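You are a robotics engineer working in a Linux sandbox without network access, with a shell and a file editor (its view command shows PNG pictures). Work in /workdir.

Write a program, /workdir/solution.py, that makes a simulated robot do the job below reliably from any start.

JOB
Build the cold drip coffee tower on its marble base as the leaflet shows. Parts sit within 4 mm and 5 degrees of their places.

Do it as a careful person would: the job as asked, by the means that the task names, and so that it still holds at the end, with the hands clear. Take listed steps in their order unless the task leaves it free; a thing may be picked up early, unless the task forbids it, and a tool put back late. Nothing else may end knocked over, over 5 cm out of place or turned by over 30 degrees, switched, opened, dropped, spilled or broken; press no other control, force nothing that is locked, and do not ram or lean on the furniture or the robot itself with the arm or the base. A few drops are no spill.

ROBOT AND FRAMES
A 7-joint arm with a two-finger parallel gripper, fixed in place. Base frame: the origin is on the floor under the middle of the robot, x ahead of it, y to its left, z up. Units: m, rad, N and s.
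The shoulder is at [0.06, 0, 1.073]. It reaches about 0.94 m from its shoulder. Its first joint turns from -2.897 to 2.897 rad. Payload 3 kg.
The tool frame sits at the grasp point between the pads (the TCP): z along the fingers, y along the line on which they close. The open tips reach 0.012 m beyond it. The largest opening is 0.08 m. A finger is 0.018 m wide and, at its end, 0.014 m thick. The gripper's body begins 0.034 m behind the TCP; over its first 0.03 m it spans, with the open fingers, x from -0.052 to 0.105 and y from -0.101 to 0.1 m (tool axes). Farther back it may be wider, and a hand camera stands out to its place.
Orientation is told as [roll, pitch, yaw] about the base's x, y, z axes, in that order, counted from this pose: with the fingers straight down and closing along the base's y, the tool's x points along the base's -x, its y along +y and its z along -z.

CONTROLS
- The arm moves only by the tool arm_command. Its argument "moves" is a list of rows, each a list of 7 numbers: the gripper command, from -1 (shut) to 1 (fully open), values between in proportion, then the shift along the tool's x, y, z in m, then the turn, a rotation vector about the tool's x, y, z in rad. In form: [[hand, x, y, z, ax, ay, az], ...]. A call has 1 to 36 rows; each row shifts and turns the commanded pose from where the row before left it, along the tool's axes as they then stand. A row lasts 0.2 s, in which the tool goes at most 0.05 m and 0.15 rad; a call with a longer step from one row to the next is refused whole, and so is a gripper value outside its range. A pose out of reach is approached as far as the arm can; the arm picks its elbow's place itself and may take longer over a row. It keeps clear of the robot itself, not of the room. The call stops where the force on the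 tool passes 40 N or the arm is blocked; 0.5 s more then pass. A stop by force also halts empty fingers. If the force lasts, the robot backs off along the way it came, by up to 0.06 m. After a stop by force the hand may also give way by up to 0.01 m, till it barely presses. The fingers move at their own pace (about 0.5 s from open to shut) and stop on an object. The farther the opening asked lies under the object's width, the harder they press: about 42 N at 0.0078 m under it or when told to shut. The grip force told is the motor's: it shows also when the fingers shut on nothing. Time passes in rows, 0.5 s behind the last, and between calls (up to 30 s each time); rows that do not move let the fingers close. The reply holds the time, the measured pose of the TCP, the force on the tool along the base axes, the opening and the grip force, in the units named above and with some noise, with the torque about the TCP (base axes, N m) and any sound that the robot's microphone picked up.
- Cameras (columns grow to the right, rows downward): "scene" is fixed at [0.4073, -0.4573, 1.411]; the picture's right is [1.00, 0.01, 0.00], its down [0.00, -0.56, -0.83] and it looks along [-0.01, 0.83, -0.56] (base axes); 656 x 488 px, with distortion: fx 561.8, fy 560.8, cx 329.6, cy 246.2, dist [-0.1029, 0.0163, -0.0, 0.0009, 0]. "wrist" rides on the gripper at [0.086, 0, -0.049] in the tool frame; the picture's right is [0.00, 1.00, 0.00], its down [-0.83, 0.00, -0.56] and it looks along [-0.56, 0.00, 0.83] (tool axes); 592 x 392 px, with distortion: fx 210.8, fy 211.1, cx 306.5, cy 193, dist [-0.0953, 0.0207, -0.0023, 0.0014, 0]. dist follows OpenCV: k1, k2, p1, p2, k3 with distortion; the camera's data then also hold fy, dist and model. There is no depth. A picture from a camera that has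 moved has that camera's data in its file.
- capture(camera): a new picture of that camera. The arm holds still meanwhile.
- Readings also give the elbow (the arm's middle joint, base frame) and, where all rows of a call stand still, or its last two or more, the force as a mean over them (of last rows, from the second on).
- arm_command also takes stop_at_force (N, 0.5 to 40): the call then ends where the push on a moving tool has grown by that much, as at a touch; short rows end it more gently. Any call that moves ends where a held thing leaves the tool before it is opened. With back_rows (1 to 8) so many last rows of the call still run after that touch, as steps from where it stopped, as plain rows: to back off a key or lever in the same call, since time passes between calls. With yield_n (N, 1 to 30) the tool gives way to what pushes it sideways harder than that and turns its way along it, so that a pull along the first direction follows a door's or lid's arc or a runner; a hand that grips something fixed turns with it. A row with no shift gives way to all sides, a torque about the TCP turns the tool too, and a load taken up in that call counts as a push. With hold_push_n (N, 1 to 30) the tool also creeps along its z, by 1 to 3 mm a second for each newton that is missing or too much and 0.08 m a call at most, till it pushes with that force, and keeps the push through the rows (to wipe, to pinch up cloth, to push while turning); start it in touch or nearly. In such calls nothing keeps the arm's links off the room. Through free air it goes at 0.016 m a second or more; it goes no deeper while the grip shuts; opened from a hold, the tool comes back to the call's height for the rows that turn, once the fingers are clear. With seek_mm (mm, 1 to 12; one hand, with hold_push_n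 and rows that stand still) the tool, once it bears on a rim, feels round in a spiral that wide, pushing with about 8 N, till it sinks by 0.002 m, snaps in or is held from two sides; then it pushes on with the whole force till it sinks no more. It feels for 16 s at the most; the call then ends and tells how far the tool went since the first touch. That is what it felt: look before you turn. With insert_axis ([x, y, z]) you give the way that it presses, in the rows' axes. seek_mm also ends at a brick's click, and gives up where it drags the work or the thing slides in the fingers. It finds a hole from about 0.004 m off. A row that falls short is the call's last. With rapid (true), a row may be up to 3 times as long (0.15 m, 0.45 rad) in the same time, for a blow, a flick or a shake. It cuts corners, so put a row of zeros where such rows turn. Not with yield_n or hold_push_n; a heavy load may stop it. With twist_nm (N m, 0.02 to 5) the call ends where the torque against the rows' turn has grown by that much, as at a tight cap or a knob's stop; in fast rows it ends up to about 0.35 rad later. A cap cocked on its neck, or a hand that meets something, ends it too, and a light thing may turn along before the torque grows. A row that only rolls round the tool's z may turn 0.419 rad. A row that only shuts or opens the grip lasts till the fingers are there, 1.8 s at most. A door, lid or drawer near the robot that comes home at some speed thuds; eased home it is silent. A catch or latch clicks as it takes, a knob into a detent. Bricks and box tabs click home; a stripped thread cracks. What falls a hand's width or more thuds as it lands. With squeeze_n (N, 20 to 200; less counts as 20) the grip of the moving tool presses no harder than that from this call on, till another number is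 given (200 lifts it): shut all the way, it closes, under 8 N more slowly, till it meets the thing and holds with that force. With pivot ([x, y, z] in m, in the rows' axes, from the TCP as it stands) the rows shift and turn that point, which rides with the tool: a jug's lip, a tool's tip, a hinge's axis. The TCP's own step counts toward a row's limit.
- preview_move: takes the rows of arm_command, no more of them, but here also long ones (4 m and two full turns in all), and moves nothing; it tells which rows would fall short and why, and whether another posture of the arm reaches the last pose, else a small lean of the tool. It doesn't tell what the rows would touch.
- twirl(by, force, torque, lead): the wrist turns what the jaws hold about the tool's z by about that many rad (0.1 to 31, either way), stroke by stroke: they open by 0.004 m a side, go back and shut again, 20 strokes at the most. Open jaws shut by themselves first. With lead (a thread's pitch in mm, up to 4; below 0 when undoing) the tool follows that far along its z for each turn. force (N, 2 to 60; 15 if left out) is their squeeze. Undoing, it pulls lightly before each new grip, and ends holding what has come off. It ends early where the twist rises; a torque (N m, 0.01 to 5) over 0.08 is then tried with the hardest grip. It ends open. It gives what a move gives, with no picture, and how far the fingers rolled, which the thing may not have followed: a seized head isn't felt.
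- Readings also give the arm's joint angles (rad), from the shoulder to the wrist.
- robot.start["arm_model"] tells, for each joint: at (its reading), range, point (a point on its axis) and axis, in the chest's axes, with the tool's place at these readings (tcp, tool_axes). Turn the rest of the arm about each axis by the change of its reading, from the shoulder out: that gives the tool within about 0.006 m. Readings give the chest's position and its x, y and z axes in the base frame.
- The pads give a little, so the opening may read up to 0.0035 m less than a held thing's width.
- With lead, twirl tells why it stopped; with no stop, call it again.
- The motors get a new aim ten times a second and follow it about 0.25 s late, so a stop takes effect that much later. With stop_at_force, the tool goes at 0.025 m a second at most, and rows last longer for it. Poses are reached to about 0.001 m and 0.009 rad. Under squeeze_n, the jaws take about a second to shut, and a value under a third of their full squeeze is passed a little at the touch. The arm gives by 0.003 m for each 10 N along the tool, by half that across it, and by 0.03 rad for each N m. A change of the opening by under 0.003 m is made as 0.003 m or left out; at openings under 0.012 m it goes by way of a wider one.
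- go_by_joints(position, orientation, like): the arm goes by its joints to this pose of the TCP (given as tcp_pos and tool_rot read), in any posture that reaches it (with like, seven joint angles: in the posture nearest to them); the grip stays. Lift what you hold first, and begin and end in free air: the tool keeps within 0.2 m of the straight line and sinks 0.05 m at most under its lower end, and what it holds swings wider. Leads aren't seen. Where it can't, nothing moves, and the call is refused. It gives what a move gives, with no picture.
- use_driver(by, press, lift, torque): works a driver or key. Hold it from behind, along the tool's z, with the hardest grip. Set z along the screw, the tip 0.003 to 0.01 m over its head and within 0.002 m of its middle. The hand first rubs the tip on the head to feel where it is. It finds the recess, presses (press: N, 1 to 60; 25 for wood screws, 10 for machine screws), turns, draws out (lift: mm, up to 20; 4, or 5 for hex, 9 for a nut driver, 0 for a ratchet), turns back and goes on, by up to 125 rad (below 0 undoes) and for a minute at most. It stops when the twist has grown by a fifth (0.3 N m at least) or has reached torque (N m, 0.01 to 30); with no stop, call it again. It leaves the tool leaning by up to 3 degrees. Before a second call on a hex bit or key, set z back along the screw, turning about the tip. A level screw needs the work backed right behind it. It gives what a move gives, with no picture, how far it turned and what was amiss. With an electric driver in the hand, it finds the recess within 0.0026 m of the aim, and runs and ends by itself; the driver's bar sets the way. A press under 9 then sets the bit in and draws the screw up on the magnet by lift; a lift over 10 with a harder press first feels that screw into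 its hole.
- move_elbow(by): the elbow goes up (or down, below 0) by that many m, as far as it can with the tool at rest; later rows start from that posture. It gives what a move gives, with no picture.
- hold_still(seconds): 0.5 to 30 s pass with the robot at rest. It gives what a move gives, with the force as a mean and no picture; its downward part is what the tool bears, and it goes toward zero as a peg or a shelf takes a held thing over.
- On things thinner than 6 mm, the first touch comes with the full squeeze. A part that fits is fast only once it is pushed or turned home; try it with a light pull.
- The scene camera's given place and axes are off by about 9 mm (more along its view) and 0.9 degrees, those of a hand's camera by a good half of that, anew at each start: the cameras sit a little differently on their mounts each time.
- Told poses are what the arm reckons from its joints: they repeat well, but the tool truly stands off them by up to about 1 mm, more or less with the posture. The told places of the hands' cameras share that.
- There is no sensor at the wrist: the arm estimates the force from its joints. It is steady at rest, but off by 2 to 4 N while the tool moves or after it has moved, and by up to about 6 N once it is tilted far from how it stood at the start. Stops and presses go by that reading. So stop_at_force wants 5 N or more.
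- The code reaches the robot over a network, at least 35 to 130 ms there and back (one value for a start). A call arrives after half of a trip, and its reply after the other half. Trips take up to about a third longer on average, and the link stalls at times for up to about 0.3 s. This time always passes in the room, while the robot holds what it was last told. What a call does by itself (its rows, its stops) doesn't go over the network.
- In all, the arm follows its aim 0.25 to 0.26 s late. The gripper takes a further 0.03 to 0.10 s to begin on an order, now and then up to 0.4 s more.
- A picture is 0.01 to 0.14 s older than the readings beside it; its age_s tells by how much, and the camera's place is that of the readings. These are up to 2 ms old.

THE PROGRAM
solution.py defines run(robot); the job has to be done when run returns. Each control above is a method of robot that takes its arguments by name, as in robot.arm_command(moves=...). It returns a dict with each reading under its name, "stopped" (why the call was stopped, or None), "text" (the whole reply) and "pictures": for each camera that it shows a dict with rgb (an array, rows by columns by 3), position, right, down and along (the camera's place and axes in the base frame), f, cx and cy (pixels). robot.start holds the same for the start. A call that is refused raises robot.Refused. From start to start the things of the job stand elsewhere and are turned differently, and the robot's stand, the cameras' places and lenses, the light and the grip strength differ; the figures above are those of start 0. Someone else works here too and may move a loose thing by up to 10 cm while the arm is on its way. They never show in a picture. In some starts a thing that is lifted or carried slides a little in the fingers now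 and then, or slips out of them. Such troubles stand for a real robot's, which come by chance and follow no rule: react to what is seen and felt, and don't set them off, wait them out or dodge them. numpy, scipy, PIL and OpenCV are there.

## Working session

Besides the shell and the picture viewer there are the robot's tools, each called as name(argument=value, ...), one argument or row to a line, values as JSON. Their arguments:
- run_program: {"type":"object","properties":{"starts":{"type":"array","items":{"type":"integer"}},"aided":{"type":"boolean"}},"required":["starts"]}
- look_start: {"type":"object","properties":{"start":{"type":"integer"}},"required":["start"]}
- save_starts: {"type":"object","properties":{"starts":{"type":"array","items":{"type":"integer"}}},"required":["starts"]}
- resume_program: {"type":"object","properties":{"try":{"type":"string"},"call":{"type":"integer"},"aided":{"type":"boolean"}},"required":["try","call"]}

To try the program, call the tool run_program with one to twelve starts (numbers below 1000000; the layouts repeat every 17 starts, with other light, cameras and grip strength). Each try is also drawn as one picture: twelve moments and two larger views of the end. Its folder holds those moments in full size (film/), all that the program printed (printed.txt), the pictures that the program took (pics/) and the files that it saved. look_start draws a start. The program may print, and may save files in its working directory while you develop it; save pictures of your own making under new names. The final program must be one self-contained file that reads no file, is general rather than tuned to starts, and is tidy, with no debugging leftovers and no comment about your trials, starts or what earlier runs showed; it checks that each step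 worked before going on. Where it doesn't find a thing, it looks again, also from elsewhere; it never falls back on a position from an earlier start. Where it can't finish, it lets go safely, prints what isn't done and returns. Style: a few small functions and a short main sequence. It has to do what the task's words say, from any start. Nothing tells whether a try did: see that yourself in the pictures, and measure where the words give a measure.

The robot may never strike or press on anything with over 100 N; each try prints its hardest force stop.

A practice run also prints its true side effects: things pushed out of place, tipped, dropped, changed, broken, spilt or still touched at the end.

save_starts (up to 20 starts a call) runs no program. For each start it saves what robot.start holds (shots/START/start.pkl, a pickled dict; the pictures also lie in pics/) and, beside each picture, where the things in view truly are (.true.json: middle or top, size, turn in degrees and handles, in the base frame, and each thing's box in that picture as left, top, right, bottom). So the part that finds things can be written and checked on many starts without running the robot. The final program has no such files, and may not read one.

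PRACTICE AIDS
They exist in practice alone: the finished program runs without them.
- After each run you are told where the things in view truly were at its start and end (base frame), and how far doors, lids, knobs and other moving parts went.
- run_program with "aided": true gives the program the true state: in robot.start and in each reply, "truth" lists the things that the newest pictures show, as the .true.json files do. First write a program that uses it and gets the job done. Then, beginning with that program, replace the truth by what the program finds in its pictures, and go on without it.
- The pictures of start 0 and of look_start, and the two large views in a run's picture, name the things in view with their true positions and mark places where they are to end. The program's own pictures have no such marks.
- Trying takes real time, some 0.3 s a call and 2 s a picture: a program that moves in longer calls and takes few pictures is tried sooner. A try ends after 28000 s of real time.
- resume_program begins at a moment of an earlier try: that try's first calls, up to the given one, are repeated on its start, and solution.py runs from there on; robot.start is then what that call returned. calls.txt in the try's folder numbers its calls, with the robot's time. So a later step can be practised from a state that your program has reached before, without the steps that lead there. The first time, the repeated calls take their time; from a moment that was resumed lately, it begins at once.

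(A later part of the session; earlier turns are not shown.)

run_program(
  starts=[34,35,36,37,38,39,40,41,42,43,44,45],
  aided=true,
)

```text
start 34: the program ran to its end; ended at 46 s after 30 calls; force stops 0; side effects: none; picture: runs/017_start34/film.png
truly, at the start (base frame, m): marble tower base middle [0.429, 0.436, 0.758], turned 84.0 degrees; walnut post middle [0.692, 0.449, 0.81], turned -44.0 degrees; walnut post middle [0.728, 0.414, 0.81], turned -44.0 degrees; walnut post middle [0.764, 0.38, 0.81], turned -44.0 degrees; walnut post middle [0.8, 0.345, 0.81], turned -44.0 degrees; walnut ring shelf middle [0.711, 0.231, 0.746], turned -44.0 degrees; brass finial middle [0.497, 0.609, 0.766], turned -16.0 degrees; walnut ring shelf middle [0.583, 0.196, 0.746], turned -44.0 degrees; brass finial middle [0.583, 0.343, 0.766], turned 32.0 degrees; small glass carafe middle [0.329, 0.614, 0.781], turned 41.0 degrees; glass grounds cup middle [0.582, 0.562, 0.776], turned -130.0 degrees; steel filter disc middle [0.127, 0.609, 0.768], turned 70.0 degrees; white drip dish middle [0.22, 0.523, 0.749], turned 168.0 degrees; glass water bowl middle [0.424, 0.693, 0.782], turned -37.0 degrees; red valve needle middle [0.745, 0.323, 0.775], turned -44.0 degrees; walnut tower lid middle [0.224, 0.674, 0.756], turned -40.0 degrees
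truly, at the end (base frame, m): marble tower base middle [0.429, 0.436, 0.758], turned 84.0 degrees; walnut post middle [0.692, 0.449, 0.81], turned -44.0 degrees; walnut post middle [0.728, 0.414, 0.81], turned -44.0 degrees; walnut post middle [0.764, 0.38, 0.81], turned -44.0 degrees; walnut post middle [0.8, 0.345, 0.81], turned -44.0 degrees; walnut ring shelf middle [0.711, 0.231, 0.746], turned -44.0 degrees; brass finial middle [0.497, 0.609, 0.766], turned -16.0 degrees; walnut ring shelf middle [0.583, 0.196, 0.746], turned -44.0 degrees; brass finial middle [0.583, 0.343, 0.766], turned 32.0 degrees; small glass carafe middle [0.329, 0.614, 0.781], turned 41.0 degrees; glass grounds cup middle [0.582, 0.562, 0.776], turned -130.0 degrees; steel filter disc middle [0.127, 0.609, 0.768], turned 70.0 degrees; white drip dish middle [0.22, 0.523, 0.749], turned 168.0 degrees; glass water bowl middle [0.424, 0.693, 0.782], turned -37.0 degrees; red valve needle middle [0.745, 0.323, 0.775], turned -44.0 degrees; walnut tower lid middle [0.224, 0.674, 0.756], turned -40.0 degrees

start 35: the program ran to its end; ended at 45 s after 30 calls; force stops 0; side effects: none; picture: runs/017_start35/film.png
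truly, at the start (base frame, m): marble tower base middle [0.284, 0.522, 0.758], turned -42.0 degrees; walnut post middle [0.576, 0.439, 0.81], turned -45.0 degrees; walnut post middle [0.612, 0.403, 0.81], turned -45.0 degrees; walnut post middle [0.647, 0.368, 0.81], turned -45.0 degrees; walnut post middle [0.683, 0.333, 0.81], turned -45.0 degrees; walnut ring shelf middle [0.534, 0.256, 0.746], turned -43.0 degrees; brass finial middle [0.495, 0.457, 0.766], turned -10.0 degrees; walnut ring shelf middle [0.423, 0.22, 0.746], turned -41.0 degrees; brass finial middle [0.701, 0.212, 0.766], turned 51.0 degrees; small glass carafe middle [0.319, 0.675, 0.781], turned 134.0 degrees; glass grounds cup middle [0.169, 0.437, 0.776], turned 72.0 degrees; steel filter disc middle [0.278, 0.36, 0.768], turned -178.0 degrees; white drip dish middle [0.032, 0.595, 0.749], turned -34.0 degrees; glass water bowl middle [0.155, 0.646, 0.782], turned 135.0 degrees; red valve needle middle [0.627, 0.312, 0.775], turned -45.0 degrees; walnut tower lid middle [0.078, 0.745, 0.756], turned 117.0 degrees
truly, at the end (base frame, m): marble tower base middle [0.284, 0.522, 0.758], turned -42.0 degrees; walnut post middle [0.576, 0.439, 0.81], turned -45.0 degrees; walnut post middle [0.612, 0.403, 0.81], turned -45.0 degrees; walnut post middle [0.647, 0.368, 0.81], turned -45.0 degrees; walnut post middle [0.683, 0.333, 0.81], turned -45.0 degrees; walnut ring shelf middle [0.534, 0.256, 0.746], turned -43.0 degrees; brass finial middle [0.495, 0.457, 0.766], turned -10.0 degrees; walnut ring shelf middle [0.423, 0.22, 0.746], turned -41.0 degrees; brass finial middle [0.701, 0.212, 0.766], turned 51.0 degrees; small glass carafe middle [0.319, 0.675, 0.781], turned 134.0 degrees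; glass grounds cup middle [0.169, 0.437, 0.776], turned 72.0 degrees; steel filter disc middle [0.278, 0.36, 0.768], turned -178.0 degrees; white drip dish middle [0.032, 0.595, 0.749], turned -34.0 degrees; glass water bowl middle [0.155, 0.646, 0.782], turned 135.0 degrees; red valve needle middle [0.627, 0.312, 0.775], turned -45.0 degrees; walnut tower lid middle [0.078, 0.745, 0.756], turned 117.0 degrees

start 36: the program ran to its end; ended at 45 s after 30 calls; force stops 0; side effects: none; picture: runs/017_start36/film.png
truly, at the start (base frame, m): marble tower base middle [0.563, 0.122, 0.758], turned -94.0 degrees; walnut post middle [0.657, -0.055, 0.81], turned -90.0 degrees; walnut post middle [0.657, -0.105, 0.81], turned -90.0 degrees; walnut post middle [0.657, -0.155, 0.81], turned -90.0 degrees; walnut post middle [0.657, -0.205, 0.81], turned -90.0 degrees; walnut ring shelf middle [0.513, -0.177, 0.746], turned -89.0 degrees; brass finial middle [0.457, 0.176, 0.766], turned -62.0 degrees; walnut ring shelf middle [0.408, -0.104, 0.746], turned -85.0 degrees; brass finial middle [0.603, -0.105, 0.768], turned -90.0 degrees; small glass carafe middle [0.577, 0.354, 0.781], turned 77.0 degrees; glass grounds cup middle [0.378, 0.116, 0.776], turned -145.0 degrees; steel filter disc middle [0.413, 0.291, 0.768], turned -94.0 degrees; white drip dish middle [0.383, 0.439, 0.749], turned 166.0 degrees; glass water bowl middle [0.617, 0.529, 0.782], turned -146.0 degrees; red valve needle middle [0.603, -0.18, 0.775], turned -90.0 degrees; walnut tower lid middle [0.442, 0.558, 0.756], turned -81.0 degrees
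truly, at the end (base frame, m): marble tower base middle [0.563, 0.122, 0.758], turned -94.0 degrees; walnut post middle [0.657, -0.055, 0.81], turned -90.0 degrees; walnut post middle [0.657, -0.105, 0.81], turned -90.0 degrees; walnut post middle [0.657, -0.155, 0.81], turned -90.0 degrees; walnut post middle [0.657, -0.205, 0.81], turned -90.0 degrees; walnut ring shelf middle [0.513, -0.177, 0.746], turned -89.0 degrees; brass finial middle [0.457, 0.176, 0.766], turned -62.0 degrees; brass finial middle [0.603, -0.105, 0.768], turned -90.0 degrees; small glass carafe middle [0.577, 0.354, 0.781], turned 77.0 degrees; glass grounds cup middle [0.378, 0.116, 0.776], turned -145.0 degrees; steel filter disc middle [0.413, 0.291, 0.768], turned -94.0 degrees; white drip dish middle [0.383, 0.439, 0.749], turned 166.0 degrees; glass water bowl middle [0.617, 0.529, 0.782], turned -146.0 degrees; red valve needle middle [0.603, -0.18, 0.775], turned -90.0 degrees; walnut tower lid middle [0.442, 0.558, 0.756], turned -81.0 degrees; peg block middle [0.63, -0.13, 0.754], turned -90.0 degrees

start 37: the program ran to its end; ended at 48 s after 30 calls; force stops 0; side effects: none; picture: runs/017_start37/film.png
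truly, at the start (base frame, m): marble tower base middle [0.345, 0.451, 0.758], turned -64.0 degrees; walnut post middle [0.539, 0.39, 0.81], turned -45.0 degrees; walnut post middle [0.574, 0.355, 0.81], turned -45.0 degrees; walnut post middle [0.61, 0.32, 0.81], turned -45.0 degrees; walnut post middle [0.645, 0.284, 0.81], turned -45.0 degrees; walnut ring shelf middle [0.529, 0.197, 0.746], turned -41.0 degrees; brass finial middle [0.683, 0.222, 0.766], turned 112.0 degrees; walnut ring shelf middle [0.379, 0.183, 0.746], turned -41.0 degrees; brass finial middle [0.27, 0.272, 0.766], turned -61.0 degrees; small glass carafe middle [0.238, 0.63, 0.781], turned -180.0 degrees; glass grounds cup middle [0.181, 0.388, 0.776], turned 179.0 degrees; steel filter disc middle [-0.002, 0.537, 0.768], turned 91.0 degrees; white drip dish middle [0.113, 0.511, 0.749], turned 66.0 degrees; glass water bowl middle [0.122, 0.762, 0.782], turned -57.0 degrees; red valve needle middle [0.589, 0.264, 0.775], turned -45.0 degrees; walnut tower lid middle [0.064, 0.643, 0.756], turned -45.0 degrees
truly, at the end (base frame, m): marble tower base middle [0.345, 0.451, 0.758], turned -64.0 degrees; walnut post middle [0.539, 0.39, 0.81], turned -45.0 degrees; walnut post middle [0.574, 0.355, 0.81], turned -45.0 degrees; walnut post middle [0.61, 0.32, 0.81], turned -45.0 degrees; walnut post middle [0.645, 0.284, 0.81], turned -45.0 degrees; walnut ring shelf middle [0.529, 0.197, 0.746], turned -41.0 degrees; brass finial middle [0.683, 0.222, 0.766], turned 112.0 degrees; walnut ring shelf middle [0.379, 0.183, 0.746], turned -41.0 degrees; brass finial middle [0.27, 0.272, 0.766], turned -61.0 degrees; small glass carafe middle [0.238, 0.63, 0.781], turned -180.0 degrees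; glass grounds cup middle [0.181, 0.388, 0.776], turned 179.0 degrees; steel filter disc middle [-0.002, 0.537, 0.768], turned 91.0 degrees; white drip dish middle [0.113, 0.511, 0.749], turned 66.0 degrees; glass water bowl middle [0.122, 0.762, 0.782], turned -57.0 degrees; red valve needle middle [0.589, 0.264, 0.775], turned -45.0 degrees; walnut tower lid middle [0.064, 0.643, 0.756], turned -45.0 degrees

start 38: the program ran to its end; ended at 45 s after 28 calls; force stops 0; side effects: none; picture: runs/017_start38/film.png
truly, at the start (base frame, m): marble tower base middle [0.441, 0.115, 0.758], turned 72.0 degrees; walnut post middle [0.666, -0.118, 0.81], turned -92.0 degrees; walnut post middle [0.664, -0.168, 0.81], turned -92.0 degrees; walnut post middle [0.662, -0.218, 0.81], turned -92.0 degrees; walnut post middle [0.66, -0.268, 0.81], turned -92.0 degrees; walnut ring shelf middle [0.513, -0.244, 0.746], turned -85.0 degrees; brass finial middle [0.639, 0.108, 0.766], turned -173.0 degrees; walnut ring shelf middle [0.397, -0.138, 0.746], turned -91.0 degrees; brass finial middle [0.699, 0.1, 0.766], turned -49.0 degrees; small glass carafe middle [0.616, 0.286, 0.781], turned -111.0 degrees; glass grounds cup middle [0.609, 0.003, 0.776], turned -26.0 degrees; steel filter disc middle [0.603, 0.178, 0.768], turned -148.0 degrees; white drip dish middle [0.45, 0.366, 0.749], turned -109.0 degrees; glass water bowl middle [0.598, 0.404, 0.782], turned -85.0 degrees; red valve needle middle [0.607, -0.241, 0.775], turned -92.0 degrees; walnut tower lid middle [0.461, 0.491, 0.756], turned -66.0 degrees
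truly, at the end (base frame, m): marble tower base middle [0.441, 0.115, 0.758], turned 72.0 degrees; walnut post middle [0.666, -0.118, 0.81], turned -92.0 degrees; walnut post middle [0.664, -0.168, 0.81], turned -92.0 degrees; walnut post middle [0.662, -0.218, 0.81], turned -92.0 degrees; walnut post middle [0.66, -0.268, 0.81], turned -92.0 degrees; walnut ring shelf middle [0.513, -0.244, 0.746], turned -85.0 degrees; brass finial middle [0.639, 0.108, 0.766], turned -173.0 degrees; walnut ring shelf middle [0.397, -0.138, 0.746], turned -91.0 degrees; brass finial middle [0.699, 0.1, 0.766], turned -49.0 degrees; small glass carafe middle [0.616, 0.286, 0.781], turned -111.0 degrees; glass grounds cup middle [0.609, 0.003, 0.776], turned -26.0 degrees; steel filter disc middle [0.603, 0.178, 0.768], turned -148.0 degrees; white drip dish middle [0.45, 0.366, 0.749], turned -109.0 degrees; glass water bowl middle [0.598, 0.404, 0.782], turned -85.0 degrees; red valve needle middle [0.607, -0.241, 0.775], turned -92.0 degrees; walnut tower lid middle [0.461, 0.491, 0.756], turned -66.0 degrees

start 39: the program ran to its end; ended at 44 s after 30 calls; force stops 0; side effects: none; picture: runs/017_start39/film.png
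truly, at the start (base frame, m): marble tower base middle [0.608, 0.167, 0.758], turned -93.0 degrees; walnut post middle [0.707, -0.005, 0.81], turned -90.0 degrees; walnut post middle [0.707, -0.055, 0.81], turned -90.0 degrees; walnut post middle [0.707, -0.105, 0.81], turned -90.0 degrees; walnut post middle [0.707, -0.155, 0.81], turned -90.0 degrees; walnut ring shelf middle [0.56, -0.12, 0.746], turned -87.0 degrees; brass finial middle [0.452, 0.112, 0.766], turned -63.0 degrees; walnut ring shelf middle [0.443, -0.046, 0.746], turned -90.0 degrees; brass finial middle [0.779, 0.196, 0.766], turned -32.0 degrees; small glass carafe middle [0.587, 0.344, 0.781], turned -97.0 degrees; glass grounds cup middle [0.451, 0.387, 0.776], turned 19.0 degrees; steel filter disc middle [0.466, 0.179, 0.768], turned -169.0 degrees; white drip dish middle [0.472, 0.264, 0.749], turned 133.0 degrees; glass water bowl middle [0.598, 0.539, 0.782], turned -86.0 degrees; red valve needle middle [0.653, -0.13, 0.775], turned -90.0 degrees; walnut tower lid middle [0.45, 0.541, 0.756], turned -86.0 degrees
truly, at the end (base frame, m): marble tower base middle [0.608, 0.167, 0.758], turned -93.0 degrees; walnut post middle [0.707, -0.005, 0.81], turned -90.0 degrees; walnut post middle [0.707, -0.055, 0.81], turned -90.0 degrees; walnut post middle [0.707, -0.105, 0.81], turned -90.0 degrees; walnut post middle [0.707, -0.155, 0.81], turned -90.0 degrees; walnut ring shelf middle [0.56, -0.12, 0.746], turned -87.0 degrees; brass finial middle [0.779, 0.196, 0.766], turned -32.0 degrees; small glass carafe middle [0.587, 0.344, 0.781], turned -97.0 degrees; glass grounds cup middle [0.451, 0.387, 0.776], turned 19.0 degrees; steel filter disc middle [0.466, 0.179, 0.768], turned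 -169.0 degrees; white drip dish middle [0.472, 0.264, 0.749], turned 133.0 degrees; glass water bowl middle [0.598, 0.539, 0.782], turned -86.0 degrees; red valve needle middle [0.653, -0.13, 0.775], turned -90.0 degrees; walnut tower lid middle [0.45, 0.541, 0.756], turned -86.0 degrees; peg block middle [0.68, -0.08, 0.754], turned -90.0 degrees; teapot leaflet middle [0.854, -0.08, 0.873], turned 90.0 degrees

start 40: the program ran to its end; ended at 45 s after 30 calls; force stops 0; side effects: none; picture: runs/017_start40/film.png
truly, at the start (base frame, m): marble tower base middle [0.643, 0.193, 0.758], turned 89.0 degrees; walnut post middle [0.756, -0.037, 0.81], turned -87.0 degrees; walnut post middle [0.759, -0.087, 0.81], turned -87.0 degrees; walnut post middle [0.761, -0.137, 0.81], turned -87.0 degrees; walnut post middle [0.764, -0.187, 0.81], turned -87.0 degrees; walnut ring shelf middle [0.613, -0.126, 0.746], turned -92.0 degrees; brass finial middle [0.485, -0.187, 0.766], turned -105.0 degrees; walnut ring shelf middle [0.513, -0.03, 0.746], turned -92.0 degrees; brass finial middle [0.473, 0.11, 0.766], turned 65.0 degrees; small glass carafe middle [0.698, 0.401, 0.781], turned -96.0 degrees; glass grounds cup middle [0.528, 0.425, 0.776], turned 128.0 degrees; steel filter disc middle [0.5, 0.283, 0.768], turned 19.0 degrees; white drip dish middle [0.499, 0.53, 0.749], turned -148.0 degrees; glass water bowl middle [0.735, 0.521, 0.782], turned -90.0 degrees; red valve needle middle [0.709, -0.165, 0.775], turned -87.0 degrees; walnut tower lid middle [0.609, 0.586, 0.756], turned 174.0 degrees
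truly, at the end (base frame, m): marble tower base middle [0.643, 0.193, 0.758], turned 89.0 degrees; walnut post middle [0.756, -0.037, 0.81], turned -87.0 degrees; walnut post middle [0.759, -0.087, 0.81], turned -87.0 degrees; walnut post middle [0.761, -0.137, 0.81], turned -87.0 degrees; walnut post middle [0.764, -0.187, 0.81], turned -87.0 degrees; walnut ring shelf middle [0.613, -0.126, 0.746], turned -92.0 degrees; brass finial middle [0.485, -0.187, 0.766], turned -105.0 degrees; walnut ring shelf middle [0.513, -0.03, 0.746], turned -92.0 degrees; small glass carafe middle [0.698, 0.401, 0.781], turned -96.0 degrees; glass grounds cup middle [0.528, 0.425, 0.776], turned 128.0 degrees; steel filter disc middle [0.5, 0.283, 0.768], turned 19.0 degrees; white drip dish middle [0.499, 0.53, 0.749], turned -148.0 degrees; glass water bowl middle [0.735, 0.521, 0.782], turned -90.0 degrees; red valve needle middle [0.709, -0.165, 0.775], turned -87.0 degrees; walnut tower lid middle [0.609, 0.586, 0.756], turned 174.0 degrees; peg block middle [0.733, -0.113, 0.754], turned -87.0 degrees

start 41: the program ran to its end; ended at 44 s after 30 calls; force stops 0; side effects: none; picture: runs/017_start41/film.png
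truly, at the start (base frame, m): marble tower base middle [0.247, 0.558, 0.758], turned -43.0 degrees; walnut post middle [0.484, 0.456, 0.81], turned -47.0 degrees; walnut post middle [0.519, 0.42, 0.81], turned -47.0 degrees; walnut post middle [0.553, 0.383, 0.81], turned -47.0 degrees; walnut post middle [0.587, 0.347, 0.81], turned -47.0 degrees; walnut ring shelf middle [0.481, 0.248, 0.746], turned -50.0 degrees; brass finial middle [0.343, 0.597, 0.766], turned -47.0 degrees; walnut ring shelf middle [0.306, 0.268, 0.746], turned -40.0 degrees; brass finial middle [0.311, 0.403, 0.766], turned 166.0 degrees; small glass carafe middle [0.146, 0.696, 0.781], turned -135.0 degrees; glass grounds cup middle [-0.076, 0.701, 0.776], turned 2.0 degrees; steel filter disc middle [0.006, 0.651, 0.768], turned 74.0 degrees; white drip dish middle [0.07, 0.554, 0.749], turned -140.0 degrees; glass water bowl middle [0.025, 0.828, 0.782], turned 152.0 degrees; red valve needle middle [0.53, 0.328, 0.775], turned -47.0 degrees; walnut tower lid middle [0.135, 0.407, 0.756], turned 171.0 degrees
truly, at the end (base frame, m): marble tower base middle [0.247, 0.558, 0.758], turned -43.0 degrees; walnut post middle [0.484, 0.456, 0.81], turned -47.0 degrees; walnut post middle [0.519, 0.42, 0.81], turned -47.0 degrees; walnut post middle [0.553, 0.383, 0.81], turned -47.0 degrees; walnut post middle [0.587, 0.347, 0.81], turned -47.0 degrees; walnut ring shelf middle [0.481, 0.248, 0.746], turned -50.0 degrees; brass finial middle [0.343, 0.597, 0.766], turned -47.0 degrees; brass finial middle [0.311, 0.403, 0.766], turned 166.0 degrees; small glass carafe middle [0.146, 0.696, 0.781], turned -135.0 degrees; glass grounds cup middle [-0.076, 0.701, 0.776], turned 2.0 degrees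; steel filter disc middle [0.006, 0.651, 0.768], turned 74.0 degrees; white drip dish middle [0.07, 0.554, 0.749], turned -140.0 degrees; glass water bowl middle [0.025, 0.828, 0.782], turned 152.0 degrees; red valve needle middle [0.53, 0.328, 0.775], turned -47.0 degrees; walnut tower lid middle [0.135, 0.407, 0.756], turned 171.0 degrees; peg block middle [0.516, 0.383, 0.754], turned -47.0 degrees

start 42: the program ran to its end; ended at 47 s after 30 calls; force stops 0; side effects: none; picture: runs/017_start42/film.png
truly, at the start (base frame, m): marble tower base middle [0.369, 0.577, 0.758], turned 45.0 degrees; walnut post middle [0.609, 0.461, 0.81], turned -45.0 degrees; walnut post middle [0.645, 0.426, 0.81], turned -45.0 degrees; walnut post middle [0.68, 0.39, 0.81], turned -45.0 degrees; walnut post middle [0.716, 0.355, 0.81], turned -45.0 degrees; walnut ring shelf middle [0.603, 0.19, 0.746], turned 156.0 degrees; brass finial middle [0.494, 0.456, 0.766], turned -57.0 degrees; walnut ring shelf middle [0.411, 0.337, 0.746], turned 105.0 degrees; brass finial middle [0.789, 0.284, 0.766], turned 151.0 degrees; small glass carafe middle [0.316, 0.708, 0.781], turned -44.0 degrees; glass grounds cup middle [0.227, 0.642, 0.776], turned -43.0 degrees; steel filter disc middle [0.245, 0.447, 0.768], turned 103.0 degrees; white drip dish middle [0.142, 0.566, 0.749], turned 137.0 degrees; glass water bowl middle [0.14, 0.725, 0.782], turned -49.0 degrees; red valve needle middle [0.66, 0.335, 0.775], turned -45.0 degrees; walnut tower lid middle [0.068, 0.635, 0.756], turned -47.0 degrees
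truly, at the end (base frame, m): marble tower base middle [0.369, 0.577, 0.758], turned 45.0 degrees; walnut post middle [0.609, 0.461, 0.81], turned -45.0 degrees; walnut post middle [0.645, 0.426, 0.81], turned -45.0 degrees; walnut post middle [0.68, 0.39, 0.81], turned -45.0 degrees; walnut post middle [0.716, 0.355, 0.81], turned -45.0 degrees; walnut ring shelf middle [0.603, 0.19, 0.746], turned 156.0 degrees; brass finial middle [0.494, 0.456, 0.766], turned -57.0 degrees; walnut ring shelf middle [0.411, 0.337, 0.746], turned 105.0 degrees; brass finial middle [0.789, 0.284, 0.766], turned 151.0 degrees; small glass carafe middle [0.316, 0.708, 0.781], turned -44.0 degrees; glass grounds cup middle [0.227, 0.642, 0.776], turned -43.0 degrees; steel filter disc middle [0.245, 0.447, 0.768], turned 103.0 degrees; white drip dish middle [0.142, 0.566, 0.749], turned 137.0 degrees; glass water bowl middle [0.14, 0.725, 0.782], turned -49.0 degrees; red valve needle middle [0.66, 0.335, 0.775], turned -45.0 degrees; walnut tower lid middle [0.068, 0.635, 0.756], turned -47.0 degrees

start 43: the program ran to its end; ended at 47 s after 30 calls; force stops 0; side effects: none; picture: runs/017_start43/film.png
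truly, at the start (base frame, m): marble tower base middle [0.391, 0.524, 0.758], turned 123.0 degrees; walnut post middle [0.587, 0.424, 0.81], turned -48.0 degrees; walnut post middle [0.621, 0.387, 0.81], turned -48.0 degrees; walnut post middle [0.655, 0.35, 0.81], turned -48.0 degrees; walnut post middle [0.688, 0.313, 0.81], turned -48.0 degrees; walnut ring shelf middle [0.572, 0.216, 0.746], turned -46.0 degrees; brass finial middle [0.472, 0.384, 0.766], turned -116.0 degrees; walnut ring shelf middle [0.413, 0.232, 0.746], turned -50.0 degrees; brass finial middle [0.341, 0.354, 0.766], turned -26.0 degrees; small glass carafe middle [0.284, 0.681, 0.781], turned -56.0 degrees; glass grounds cup middle [0.254, 0.376, 0.776], turned 15.0 degrees; steel filter disc middle [0.006, 0.583, 0.768], turned -25.0 degrees; white drip dish middle [0.183, 0.46, 0.749], turned -81.0 degrees; glass water bowl middle [0.188, 0.75, 0.782], turned 135.0 degrees; red valve needle middle [0.632, 0.295, 0.775], turned -48.0 degrees; walnut tower lid middle [0.15, 0.601, 0.756], turned 161.0 degrees
truly, at the end (base frame, m): marble tower base middle [0.391, 0.524, 0.758], turned 123.0 degrees; walnut post middle [0.587, 0.424, 0.81], turned -48.0 degrees; walnut post middle [0.621, 0.387, 0.81], turned -48.0 degrees; walnut post middle [0.655, 0.35, 0.81], turned -48.0 degrees; walnut post middle [0.688, 0.313, 0.81], turned -48.0 degrees; walnut ring shelf middle [0.572, 0.216, 0.746], turned -46.0 degrees; brass finial middle [0.472, 0.384, 0.766], turned -116.0 degrees; walnut ring shelf middle [0.413, 0.232, 0.746], turned -50.0 degrees; brass finial middle [0.341, 0.354, 0.766], turned -26.0 degrees; small glass carafe middle [0.284, 0.681, 0.781], turned -56.0 degrees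; steel filter disc middle [0.006, 0.583, 0.768], turned -25.0 degrees; white drip dish middle [0.183, 0.46, 0.749], turned -81.0 degrees; glass water bowl middle [0.188, 0.75, 0.782], turned 135.0 degrees; red valve needle middle [0.632, 0.295, 0.775], turned -48.0 degrees; walnut tower lid middle [0.15, 0.601, 0.756], turned 161.0 degrees; peg block middle [0.618, 0.351, 0.754], turned -48.0 degrees

start 44: the program ran to its end; ended at 47 s after 30 calls; force stops 0; side effects: none; picture: runs/017_start44/film.png
truly, at the start (base frame, m): marble tower base middle [0.36, 0.349, 0.758], turned -155.0 degrees; walnut post middle [0.609, 0.32, 0.81], turned -45.0 degrees; walnut post middle [0.645, 0.284, 0.81], turned -45.0 degrees; walnut post middle [0.68, 0.249, 0.81], turned -45.0 degrees; walnut post middle [0.716, 0.214, 0.81], turned -45.0 degrees; walnut ring shelf middle [0.618, 0.109, 0.746], turned -41.0 degrees; brass finial middle [0.494, 0.439, 0.766], turned 21.0 degrees; walnut ring shelf middle [0.459, 0.088, 0.746], turned 142.0 degrees; brass finial middle [0.742, 0.157, 0.766], turned -124.0 degrees; small glass carafe middle [0.192, 0.693, 0.781], turned 59.0 degrees; glass grounds cup middle [0.27, 0.473, 0.776], turned -54.0 degrees; steel filter disc middle [0.113, 0.44, 0.768], turned -34.0 degrees; white drip dish middle [0.054, 0.638, 0.749], turned -178.0 degrees; glass water bowl middle [0.33, 0.559, 0.782], turned -136.0 degrees; red valve needle middle [0.66, 0.193, 0.775], turned -45.0 degrees; walnut tower lid middle [0.135, 0.568, 0.756], turned -43.0 degrees
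truly, at the end (base frame, m): marble tower base middle [0.36, 0.349, 0.758], turned -155.0 degrees; walnut post middle [0.609, 0.32, 0.81], turned -45.0 degrees; walnut post middle [0.645, 0.284, 0.81], turned -45.0 degrees; walnut post middle [0.68, 0.249, 0.81], turned -45.0 degrees; walnut post middle [0.716, 0.214, 0.81], turned -45.0 degrees; walnut ring shelf middle [0.618, 0.109, 0.746], turned -41.0 degrees; brass finial middle [0.494, 0.439, 0.766], turned 21.0 degrees; walnut ring shelf middle [0.459, 0.088, 0.746], turned 142.0 degrees; brass finial middle [0.742, 0.157, 0.766], turned -124.0 degrees; small glass carafe middle [0.192, 0.693, 0.781], turned 59.0 degrees; glass grounds cup middle [0.27, 0.473, 0.776], turned -54.0 degrees; steel filter disc middle [0.113, 0.44, 0.768], turned -34.0 degrees; white drip dish middle [0.054, 0.638, 0.749], turned -178.0 degrees; glass water bowl middle [0.33, 0.559, 0.782], turned -136.0 degrees; red valve needle middle [0.66, 0.193, 0.775], turned -45.0 degrees; walnut tower lid middle [0.135, 0.568, 0.756], turned -43.0 degrees

start 45: the program ran to its end; ended at 46 s after 30 calls; force stops 0; side effects: none; picture: runs/017_start45/film.png
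truly, at the start (base frame, m): marble tower base middle [0.275, 0.503, 0.758], turned -71.0 degrees; walnut post middle [0.502, 0.439, 0.81], turned -45.0 degrees; walnut post middle [0.537, 0.404, 0.81], turned -45.0 degrees; walnut post middle [0.572, 0.368, 0.81], turned -45.0 degrees; walnut post middle [0.608, 0.333, 0.81], turned -45.0 degrees; walnut ring shelf middle [0.512, 0.218, 0.746], turned -42.0 degrees; brass finial middle [0.352, 0.355, 0.766], turned 123.0 degrees; walnut ring shelf middle [0.347, 0.224, 0.746], turned -46.0 degrees; brass finial middle [0.648, 0.281, 0.766], turned -7.0 degrees; small glass carafe middle [0.074, 0.609, 0.781], turned 35.0 degrees; glass grounds cup middle [-0.016, 0.562, 0.776], turned 136.0 degrees; steel filter disc middle [0.155, 0.373, 0.768], turned 36.0 degrees; white drip dish middle [0.091, 0.452, 0.749], turned 70.0 degrees; glass water bowl middle [0.053, 0.818, 0.782], turned -152.0 degrees; red valve needle middle [0.552, 0.313, 0.775], turned -45.0 degrees; walnut tower lid middle [-0.004, 0.701, 0.756], turned 49.0 degrees
truly, at the end (base frame, m): marble tower base middle [0.275, 0.503, 0.758], turned -71.0 degrees; walnut post middle [0.502, 0.439, 0.81], turned -45.0 degrees; walnut post middle [0.537, 0.404, 0.81], turned -45.0 degrees; walnut post middle [0.572, 0.368, 0.81], turned -45.0 degrees; walnut post middle [0.608, 0.333, 0.81], turned -45.0 degrees; walnut ring shelf middle [0.512, 0.218, 0.746], turned -42.0 degrees; brass finial middle [0.352, 0.355, 0.766], turned 123.0 degrees; walnut ring shelf middle [0.347, 0.224, 0.746], turned -46.0 degrees; brass finial middle [0.648, 0.281, 0.766], turned -7.0 degrees; small glass carafe middle [0.074, 0.609, 0.781], turned 35.0 degrees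; glass grounds cup middle [-0.016, 0.562, 0.776], turned 136.0 degrees; steel filter disc middle [0.155, 0.373, 0.768], turned 36.0 degrees; white drip dish middle [0.091, 0.452, 0.749], turned 70.0 degrees; glass water bowl middle [0.053, 0.818, 0.782], turned -152.0 degrees; walnut tower lid middle [-0.004, 0.701, 0.756], turned 49.0 degrees; peg block middle [0.536, 0.367, 0.754], turned -45.0 degrees
```

```bash
cd /workdir; ls; ls dev src runs; wc -l src/*; cat src/a_geometry.py
```

```text
dev
pics
runs
shots
solution.py
src
start0
tmp
dev:
__pycache__
ba.py
brief.sh
build.py
c1.py
c2.py
c3.py
c4.py
c5.py
cal2.npy
collect.py
collect2.py
core.py
data.py
dbg.py
h1.py
h2.py
k1.py
lib.py
m1.pkl
m1.py
m2.py
mer.py
mounts.pkl
o1.py
o2.py
o3.py
off.py
p1.py
q1.py
q2.py
r1.py
r2.py
r3.py
r4.py
r5.py
t1.py
t2.py
t3.py
vis.py
walls.pkl
x1.py
x2.py

runs:
002_start7
003_start2
004_start2
005_start2
006_start2
007_start2
008_start0
008_start1
008_start2
009_start10
009_start11
009_start12
009_start13
009_start14
009_start3
009_start4
009_start5
009_start6
009_start7
009_start8
009_start9
010_start15
010_start16
011_start0
012_start17
012_start21
012_start22
012_start25
013_start13
014_start13
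015_start13
015_start14
016_start1
016_start2
016_start3
016_start4
017_start34
017_start35
017_start36
017_start37
017_start38
017_start39
017_start40
017_start41
017_start42
017_start43
017_start44
017_start45

src:
a_geometry.py
b_vision.py
c_planning.py
d_arm.py
e_job.py
  247 src/a_geometry.py
  261 src/b_vision.py
  177 src/c_planning.py
   88 src/d_arm.py
  297 src/e_job.py
 1070 total
"""Builds the cold drip coffee tower on its marble base.

The wrist camera finds each part by its colours and measures it by laying the part's
outline over the edges in the pictures. Grips and paths are chosen for clearance, and
each part is measured in the hand, set in by feel and looked at before the next one.
"""
from collections import Counter, namedtuple
from dataclasses import dataclass, replace
from functools import lru_cache
from itertools import product

import cv2
import numpy as np
from numpy.linalg import inv, norm
from scipy.ndimage import gaussian_filter1d, maximum_filter, median_filter
from scipy.spatial.transform import Rotation

MM = 0.001
TABLE = 0.74
SHOULDER = np.array([0.06, 0.0, 1.073])
CAMERA = np.array([0.086, 0.0, -0.049])     # the wrist camera's place in the tool frame
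UP = np.array([0.0, 0.0, 1.0])


class Trouble(Exception):
    """A step did not go as planned."""


# ---------------------------------------------------------------- poses (4 x 4 matrices)

def frame(p=(0, 0, 0), R=np.eye(3)):
    T = np.eye(4)
    T[:3, :3], T[:3, 3] = R, p
    return T


def twist(d):
    return frame(d[:3], Rotation.from_rotvec(d[3:6]).as_matrix())


def upright(p, yaw=0.0):
    return twist([*p, 0, 0, yaw])


def tool_pose(p, yaw, lean=0.0, roll=0.0):
    """Fingers down, turned by yaw; a positive lean swings the tips forward."""
    return frame(p, Rotation.from_euler("xyz", [roll, -lean, yaw]).as_matrix() * [-1, 1, -1])


def out_of(T, P):
    return P @ T[:3, :3].T + T[:3, 3]


def into(T, P):
    return (P - T[:3, 3]) @ T[:3, :3]


def unit(v):
    return v / np.maximum(norm(v, axis=-1, keepdims=True), 1e-12)


def heading(v):
    return np.arctan2(v[1], v[0])


def wrap(angle, low=-np.pi):
    return (angle - low) % (2 * np.pi) + low


def polar(radius, azimuth, z):
    return np.array([SHOULDER[0] + radius * np.cos(azimuth), SHOULDER[1] + radius * np.sin(azimuth), z])


def apart(A, B):
    """Horizontal distance between two poses."""
    return norm(A[:2, 3] - B[:2, 3])


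def tilt(T):
    return np.arccos(np.clip(T[2, 2], -1, 1))


def lattice(low, high, step):
    axes = [np.linspace(a, b, int(np.ceil((b - a) / step)) + 1) for a, b in zip(low, high)]
    return np.stack(np.meshgrid(*axes, indexing="ij"), -1)


# ---------------------------------------------------------------- the kit (sizes in mm)

def circle(r, z, x=0):
    """Points and tangents of a level circle."""
    a = np.linspace(0, 2 * np.pi, int(np.clip(2 * r, 24, 64)), endpoint=False)
    return np.c_[(x + r * np.cos(a)) * MM, r * np.sin(a) * MM, z * MM + 0 * a, -np.sin(a), np.cos(a), 0 * a]


def lines(x, y, z):
    """Points and tangents of a level rectangle with these half sizes."""
    sides = [[a, s * y, z, 1e3, 0, 0] for s in (-1, 1) for a in np.arange(3 - x, x, 6)]
    ends = [[s * x, b, z, 0, 1e3, 0] for s in (-1, 1) for b in np.arange(3 - y, y, 6)]
    return np.array(sides + ends) * MM


def patch(inner, outer, z, x=0, y=0):
    """Points at height z whose distance from a rectangle (or a point) lies in this band."""
    P = lattice((-x - outer, -y - outer, z), (x + outer, y + outer, z), 2 + x / 20).reshape(-1, 3)
    distance = norm(np.maximum(abs(P[:, :2]) - (x, y), 0), axis=1)
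    return P[(distance >= inner) & (distance <= outer)] * MM


@dataclass(eq=False)
class Shape:
    name: str
    height: float
    blocks: np.ndarray              # footprint, as rounded rectangles: half x, half y, radius
    edges: np.ndarray               # creases that show in pictures: points and tangents
    paint: list                     # what it looks like from above: colour, weight, points
    profile: np.ndarray = None      # (radius, height) from foot to top, for turned parts
    opaque: bool = True
    bore: float = 0.0

    def gap(self, Q):
        """Distance of points (in the shape's frame) from the footprint, negative inside."""
        d = abs(Q[..., None, :2]) - self.blocks[:, :2]
        return (norm(np.maximum(d, 0), axis=-1) + np.minimum(d.max(-1), 0) - self.blocks[:, 2]).min(-1)

    def radius(self, z):
        return np.interp(z, self.profile[:, 1], self.profile[:, 0])

    def contains(self, Q):
        r, z = norm(Q[..., :2], axis=-1), Q[..., 2]
        gap = self.gap(Q) if self.profile is None else r - self.radius(z)
        return (gap < -0.3 * MM) & (r >= self.bore) & (z > 0.2 * MM) & (z < self.height - 0.2 * MM)

    def outline(self, eye):
        """The creases and, as seen from eye, the silhouette."""
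        if self.profile is None:
            return self.edges
        z = np.arange(1.3 * MM, self.height, 2 * MM)
        r = self.radius(z)
        slope = (self.radius(z + 0.1 * MM) - r) / (0.1 * MM)
        cosine = (r - slope * (z - eye[2])) / max(norm(eye[:2]), 1e-6)
        z, r, slope, cosine = (np.tile(v[abs(cosine) < 0.97], 2) for v in (z, r, slope, cosine))
        a = heading(eye) + np.arccos(cosine) * np.repeat([1, -1], len(z) // 2)
        c, s = np.cos(a), np.sin(a)
        return np.r_[self.edges, np.c_[r * c, r * s, z, unit(np.c_[slope * c, slope * s, np.ones(len(z))])]]


def turned(name, profile, circles, paint, opaque=True):
    profile = np.array(profile) * MM
    return Shape(name, profile[-1, 1], np.array([[0, 0, profile[:, 0].max()]]),
                 np.vstack([circle(*c) for c in circles]), paint, profile, opaque)


def flat(name, height, blocks, edges, paint, **more):
    return Shape(name, height * MM, np.array(blocks) * MM, np.vstack(edges), paint, **more)


def shelf_edges(z):
    ring, sides, ends = circle(43, z), lines(85, 17, z), np.r_[circle(17, z, 85), circle(17, z, -85)]
    return np.r_[circle(27.8, z), ring[abs(ring[:, 1]) > 19 * MM], ends[abs(ends[:, 0]) > 85 * MM],
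                 sides[(abs(sides[:, 0]) > 42 * MM) & (sides[:, 3] > 0)]]


BASE = flat("base", 30, [(110, 60, 0)],
            [lines(110, 60, 30), circle(40.5, 36), circle(45, 36), circle(6.05, 30, 85), circle(6.05, 30, -85)],
            [("pale", 1, patch(0, 5, 30, 100, 50)), ("pale", -1, patch(12, 25, 30, 110, 60)),
             ("pale", -0.3, patch(41, 45, 36))])
SHELF = flat("shelf", 12, [(0, 0, 43), (85, 0, 17)],
             [shelf_edges(12), shelf_edges(0), circle(6.1, 12, 85), circle(6.1, 12, -85)],
             [("dark", 0.5, patch(30, 41, 10)), ("dark", 1, patch(0, 12, 10, 85)),
              ("dark", -0.5, patch(0, 20, 6)), ("dark", -0.5, patch(26, 32, 6, 85))], bore=27.8 * MM)
RACK = flat("rack", 28, [(100, 50, 0)], [lines(100, 50, 28)], [])
BACKDROP = flat("backdrop", 295, [(15, 60, 0)], [lines(15, 60, 0)], [], opaque=False)
CARAFE = turned("carafe", [(37, 0), (38.8, 3), (38.8, 45), (27, 63), (28, 65), (28, 77), (27, 77), (27, 82)],
                [(27.7, 65), (27.8, 76.8), (38.5, 1), (28.8, 82)],
                [("black", 1, patch(26.5, 29, 71)), ("black", -1, patch(36, 44, 71)), ("pale", 0.3, patch(0, 24, 30))],
                opaque=False)
POST = turned("post", [(4.5, 0), (5.6, 2), (5.6, 26), (13, 26), (13, 136)],
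              [(12.5, 135.6), (6.4, 135.7), (12.7, 26.3), (5, 0.5)],
              [("dark", 0.6, patch(0, 11, 136)), ("dark", 0.4, patch(0, 9, 80)), ("dark", -0.6, patch(17, 24, 136))])
CUP = turned("cup", [(26.7, 0), (26.7, 34), (32.6, 34), (32.6, 39), (27, 39), (27, 72)],
             [(26.8, 39), (32.5, 39), (32.5, 34), (27, 72), (24.8, 72), (26.5, 1)],
             [("brass", 1, patch(27, 32, 37)), ("pale", 0.5, patch(0, 20, 37))], opaque=False)
FILTER = turned("filter", [(22.3, 0), (22.3, 4.5), (2.5, 4.5), (2.5, 38), (7, 44), (7, 55), (6.3, 57)],
                [(22.3, 4.5), (6.5, 56.5)],
                [("pale", 1, patch(0, 20, 4)), ("pale", -1, patch(26, 33, 4))])
DISH = turned("dish", [(23, 0), (23, 6), (28, 6), (28, 18)], [(28, 18), (24.8, 18), (27.8, 6.5)],
              [("pale", 1, patch(0, 26, 14)), ("pale", -1, patch(34, 41, 14))])
FINIAL = turned("finial", [(4.5, 0), (5.6, 2), (5.6, 26), (13, 26), (13, 29.5), (8, 31), (10.6, 36),
                           (10.6, 46), (9.5, 49), (4, 52)], [(13.1, 26), (12.9, 29.3), (10.2, 48)],
                [("brass", 1, patch(0, 9, 42)), ("brass", 0.3, patch(0, 10, 28)), ("brass", -1, patch(18, 26, 35))])
BOWL = turned("bowl", [(26, 0), (26, 22), (46, 36), (46, 85)], [(45.8, 85), (43.8, 85), (6.2, 26), (9.8, 26)],
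              [("pale", 1, patch(16, 40, 45)), ("pale", -0.7, patch(0, 8, 20)), ("pale", -0.4, patch(52, 60, 70))],
              opaque=False)
NEEDLE = turned("needle", [(1.5, 0), (4, 14), (4, 50), (7.9, 56), (7.9, 70), (7, 71)], [(7.8, 70.3), (7.8, 56.5)],
                [("red", 1, patch(0, 6, 63)), ("red", -1, patch(14, 22, 63))])
LID = turned("lid", [(42, 0), (42, 6), (48, 6), (48, 13), (11, 14), (11, 29), (9, 32)], [(47.8, 13), (9.5, 31)],
             [("dark", 1, patch(18, 45, 13)), ("dark", -1, patch(54, 62, 8)), ("brass", 0.3, patch(0, 9, 26))])
KIT = [BASE, SHELF, SHELF, LID, POST, POST, POST, POST, NEEDLE, CARAFE, CUP, FINIAL, FINIAL, DISH, FILTER, BOWL]

# How each part is gripped (mm): height of the fingertips, their distance from its axis,
# the width there, the opening to come with, the opening to let go with; the most lean (rad).
Grip = namedtuple("Grip", "tips offset width opening release lean")
GRIPS = {CARAFE: Grip(65, 0, 56, 76, 70, 0.45), POST: Grip(111, 0, 26, 39, 39, 0.6),
         SHELF: Grip(1.5, 35.4, 16, 32, 28, 0.3), CUP: Grip(49, 0, 54, 72, 68, 0.45),
         FILTER: Grip(49, 0, 13.5, 30, 16, 0.15), DISH: Grip(7.5, 0, 56, 72, 68, 0.45),
         FINIAL: Grip(32, 0, 21, 38, 36, 0.6), BOWL: Grip(62, 45, 4, 26, 22, 0.45),
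         NEEDLE: Grip(55, 0, 16, 32, 26, 0.3), LID: Grip(16.5, 0, 22, 40, 40, 0.45)}

# The leaflet's steps, numbered from 1 (0 is the base): the steps a part rests on, the place
# of its foot on them (mm), how deep it goes in, and the step whose hole it must find as well.
Step = namedtuple("Step", "shape on x z depth below", defaults=[[]])
STEPS = [Step(CARAFE, [0], 0, 30, 6), Step(POST, [0], 85, 4, 26), Step(POST, [0], -85, 4, 26),
         Step(SHELF, [2, 3], 0, 136, 0), Step(CUP, [4], 0, -22, 34), Step(FILTER, [5], 0, 4, 68),
         Step(DISH, [5], 0, 65.5, 6), Step(POST, [4], 85, -14, 26, [2]), Step(POST, [4], -85, -14, 26, [3]),
         Step(SHELF, [8, 9], 0, 136, 0), Step(FINIAL, [10], 85, -14, 26, [8]), Step(FINIAL, [10], -85, -14, 26, [9]),
         Step(BOWL, [10], 0, -10, 22), Step(NEEDLE, [13], 0, 4, 22), Step(LID, [13], 0, 78, 7)]


@dataclass(eq=False)
class Part:
    shape: Shape
    T: np.ndarray               # pose of the middle of its foot; in the tool frame while it is held
    held: bool = False

    def pose(self, tool):
        return tool @ self.T if self.held else self.T

    @property
    def top(self):
        return self.T[2, 3] + self.shape.height


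def hand_boxes(opening):
    """Corner pairs, in the tool frame, of the fingers (first six), the body and the camera."""
    w = opening / 2 / MM
    finger = np.array([[(-9, w, -4), (9, w + 14.5, 12)], [(-10, w + 3, -17), (10, w + 25, -4)],
                       [(-11, w + 8, -34), (11, w + 36, -17)]])
    body = [[(-22, -102, -60), (22, 102, -34)], [(-36, -104, -160), (36, 104, -60)],
            [(-52, -18, -85), (-22, 18, -34)], [(36, -18, -100), (106, 18, -33)]]
    return np.r_[finger, np.sort(finger * [1, -1, 1], axis=1), body] * MM


def seat(step, tower):
    """Where the step's part belongs, given the parts already in the tower."""
    feet = [out_of(tower[i].T, np.array([step.x, 0, step.z]) * MM) for i in step.on]
    return upright(np.mean(feet, 0), heading(feet[0] - feet[-1]))
```

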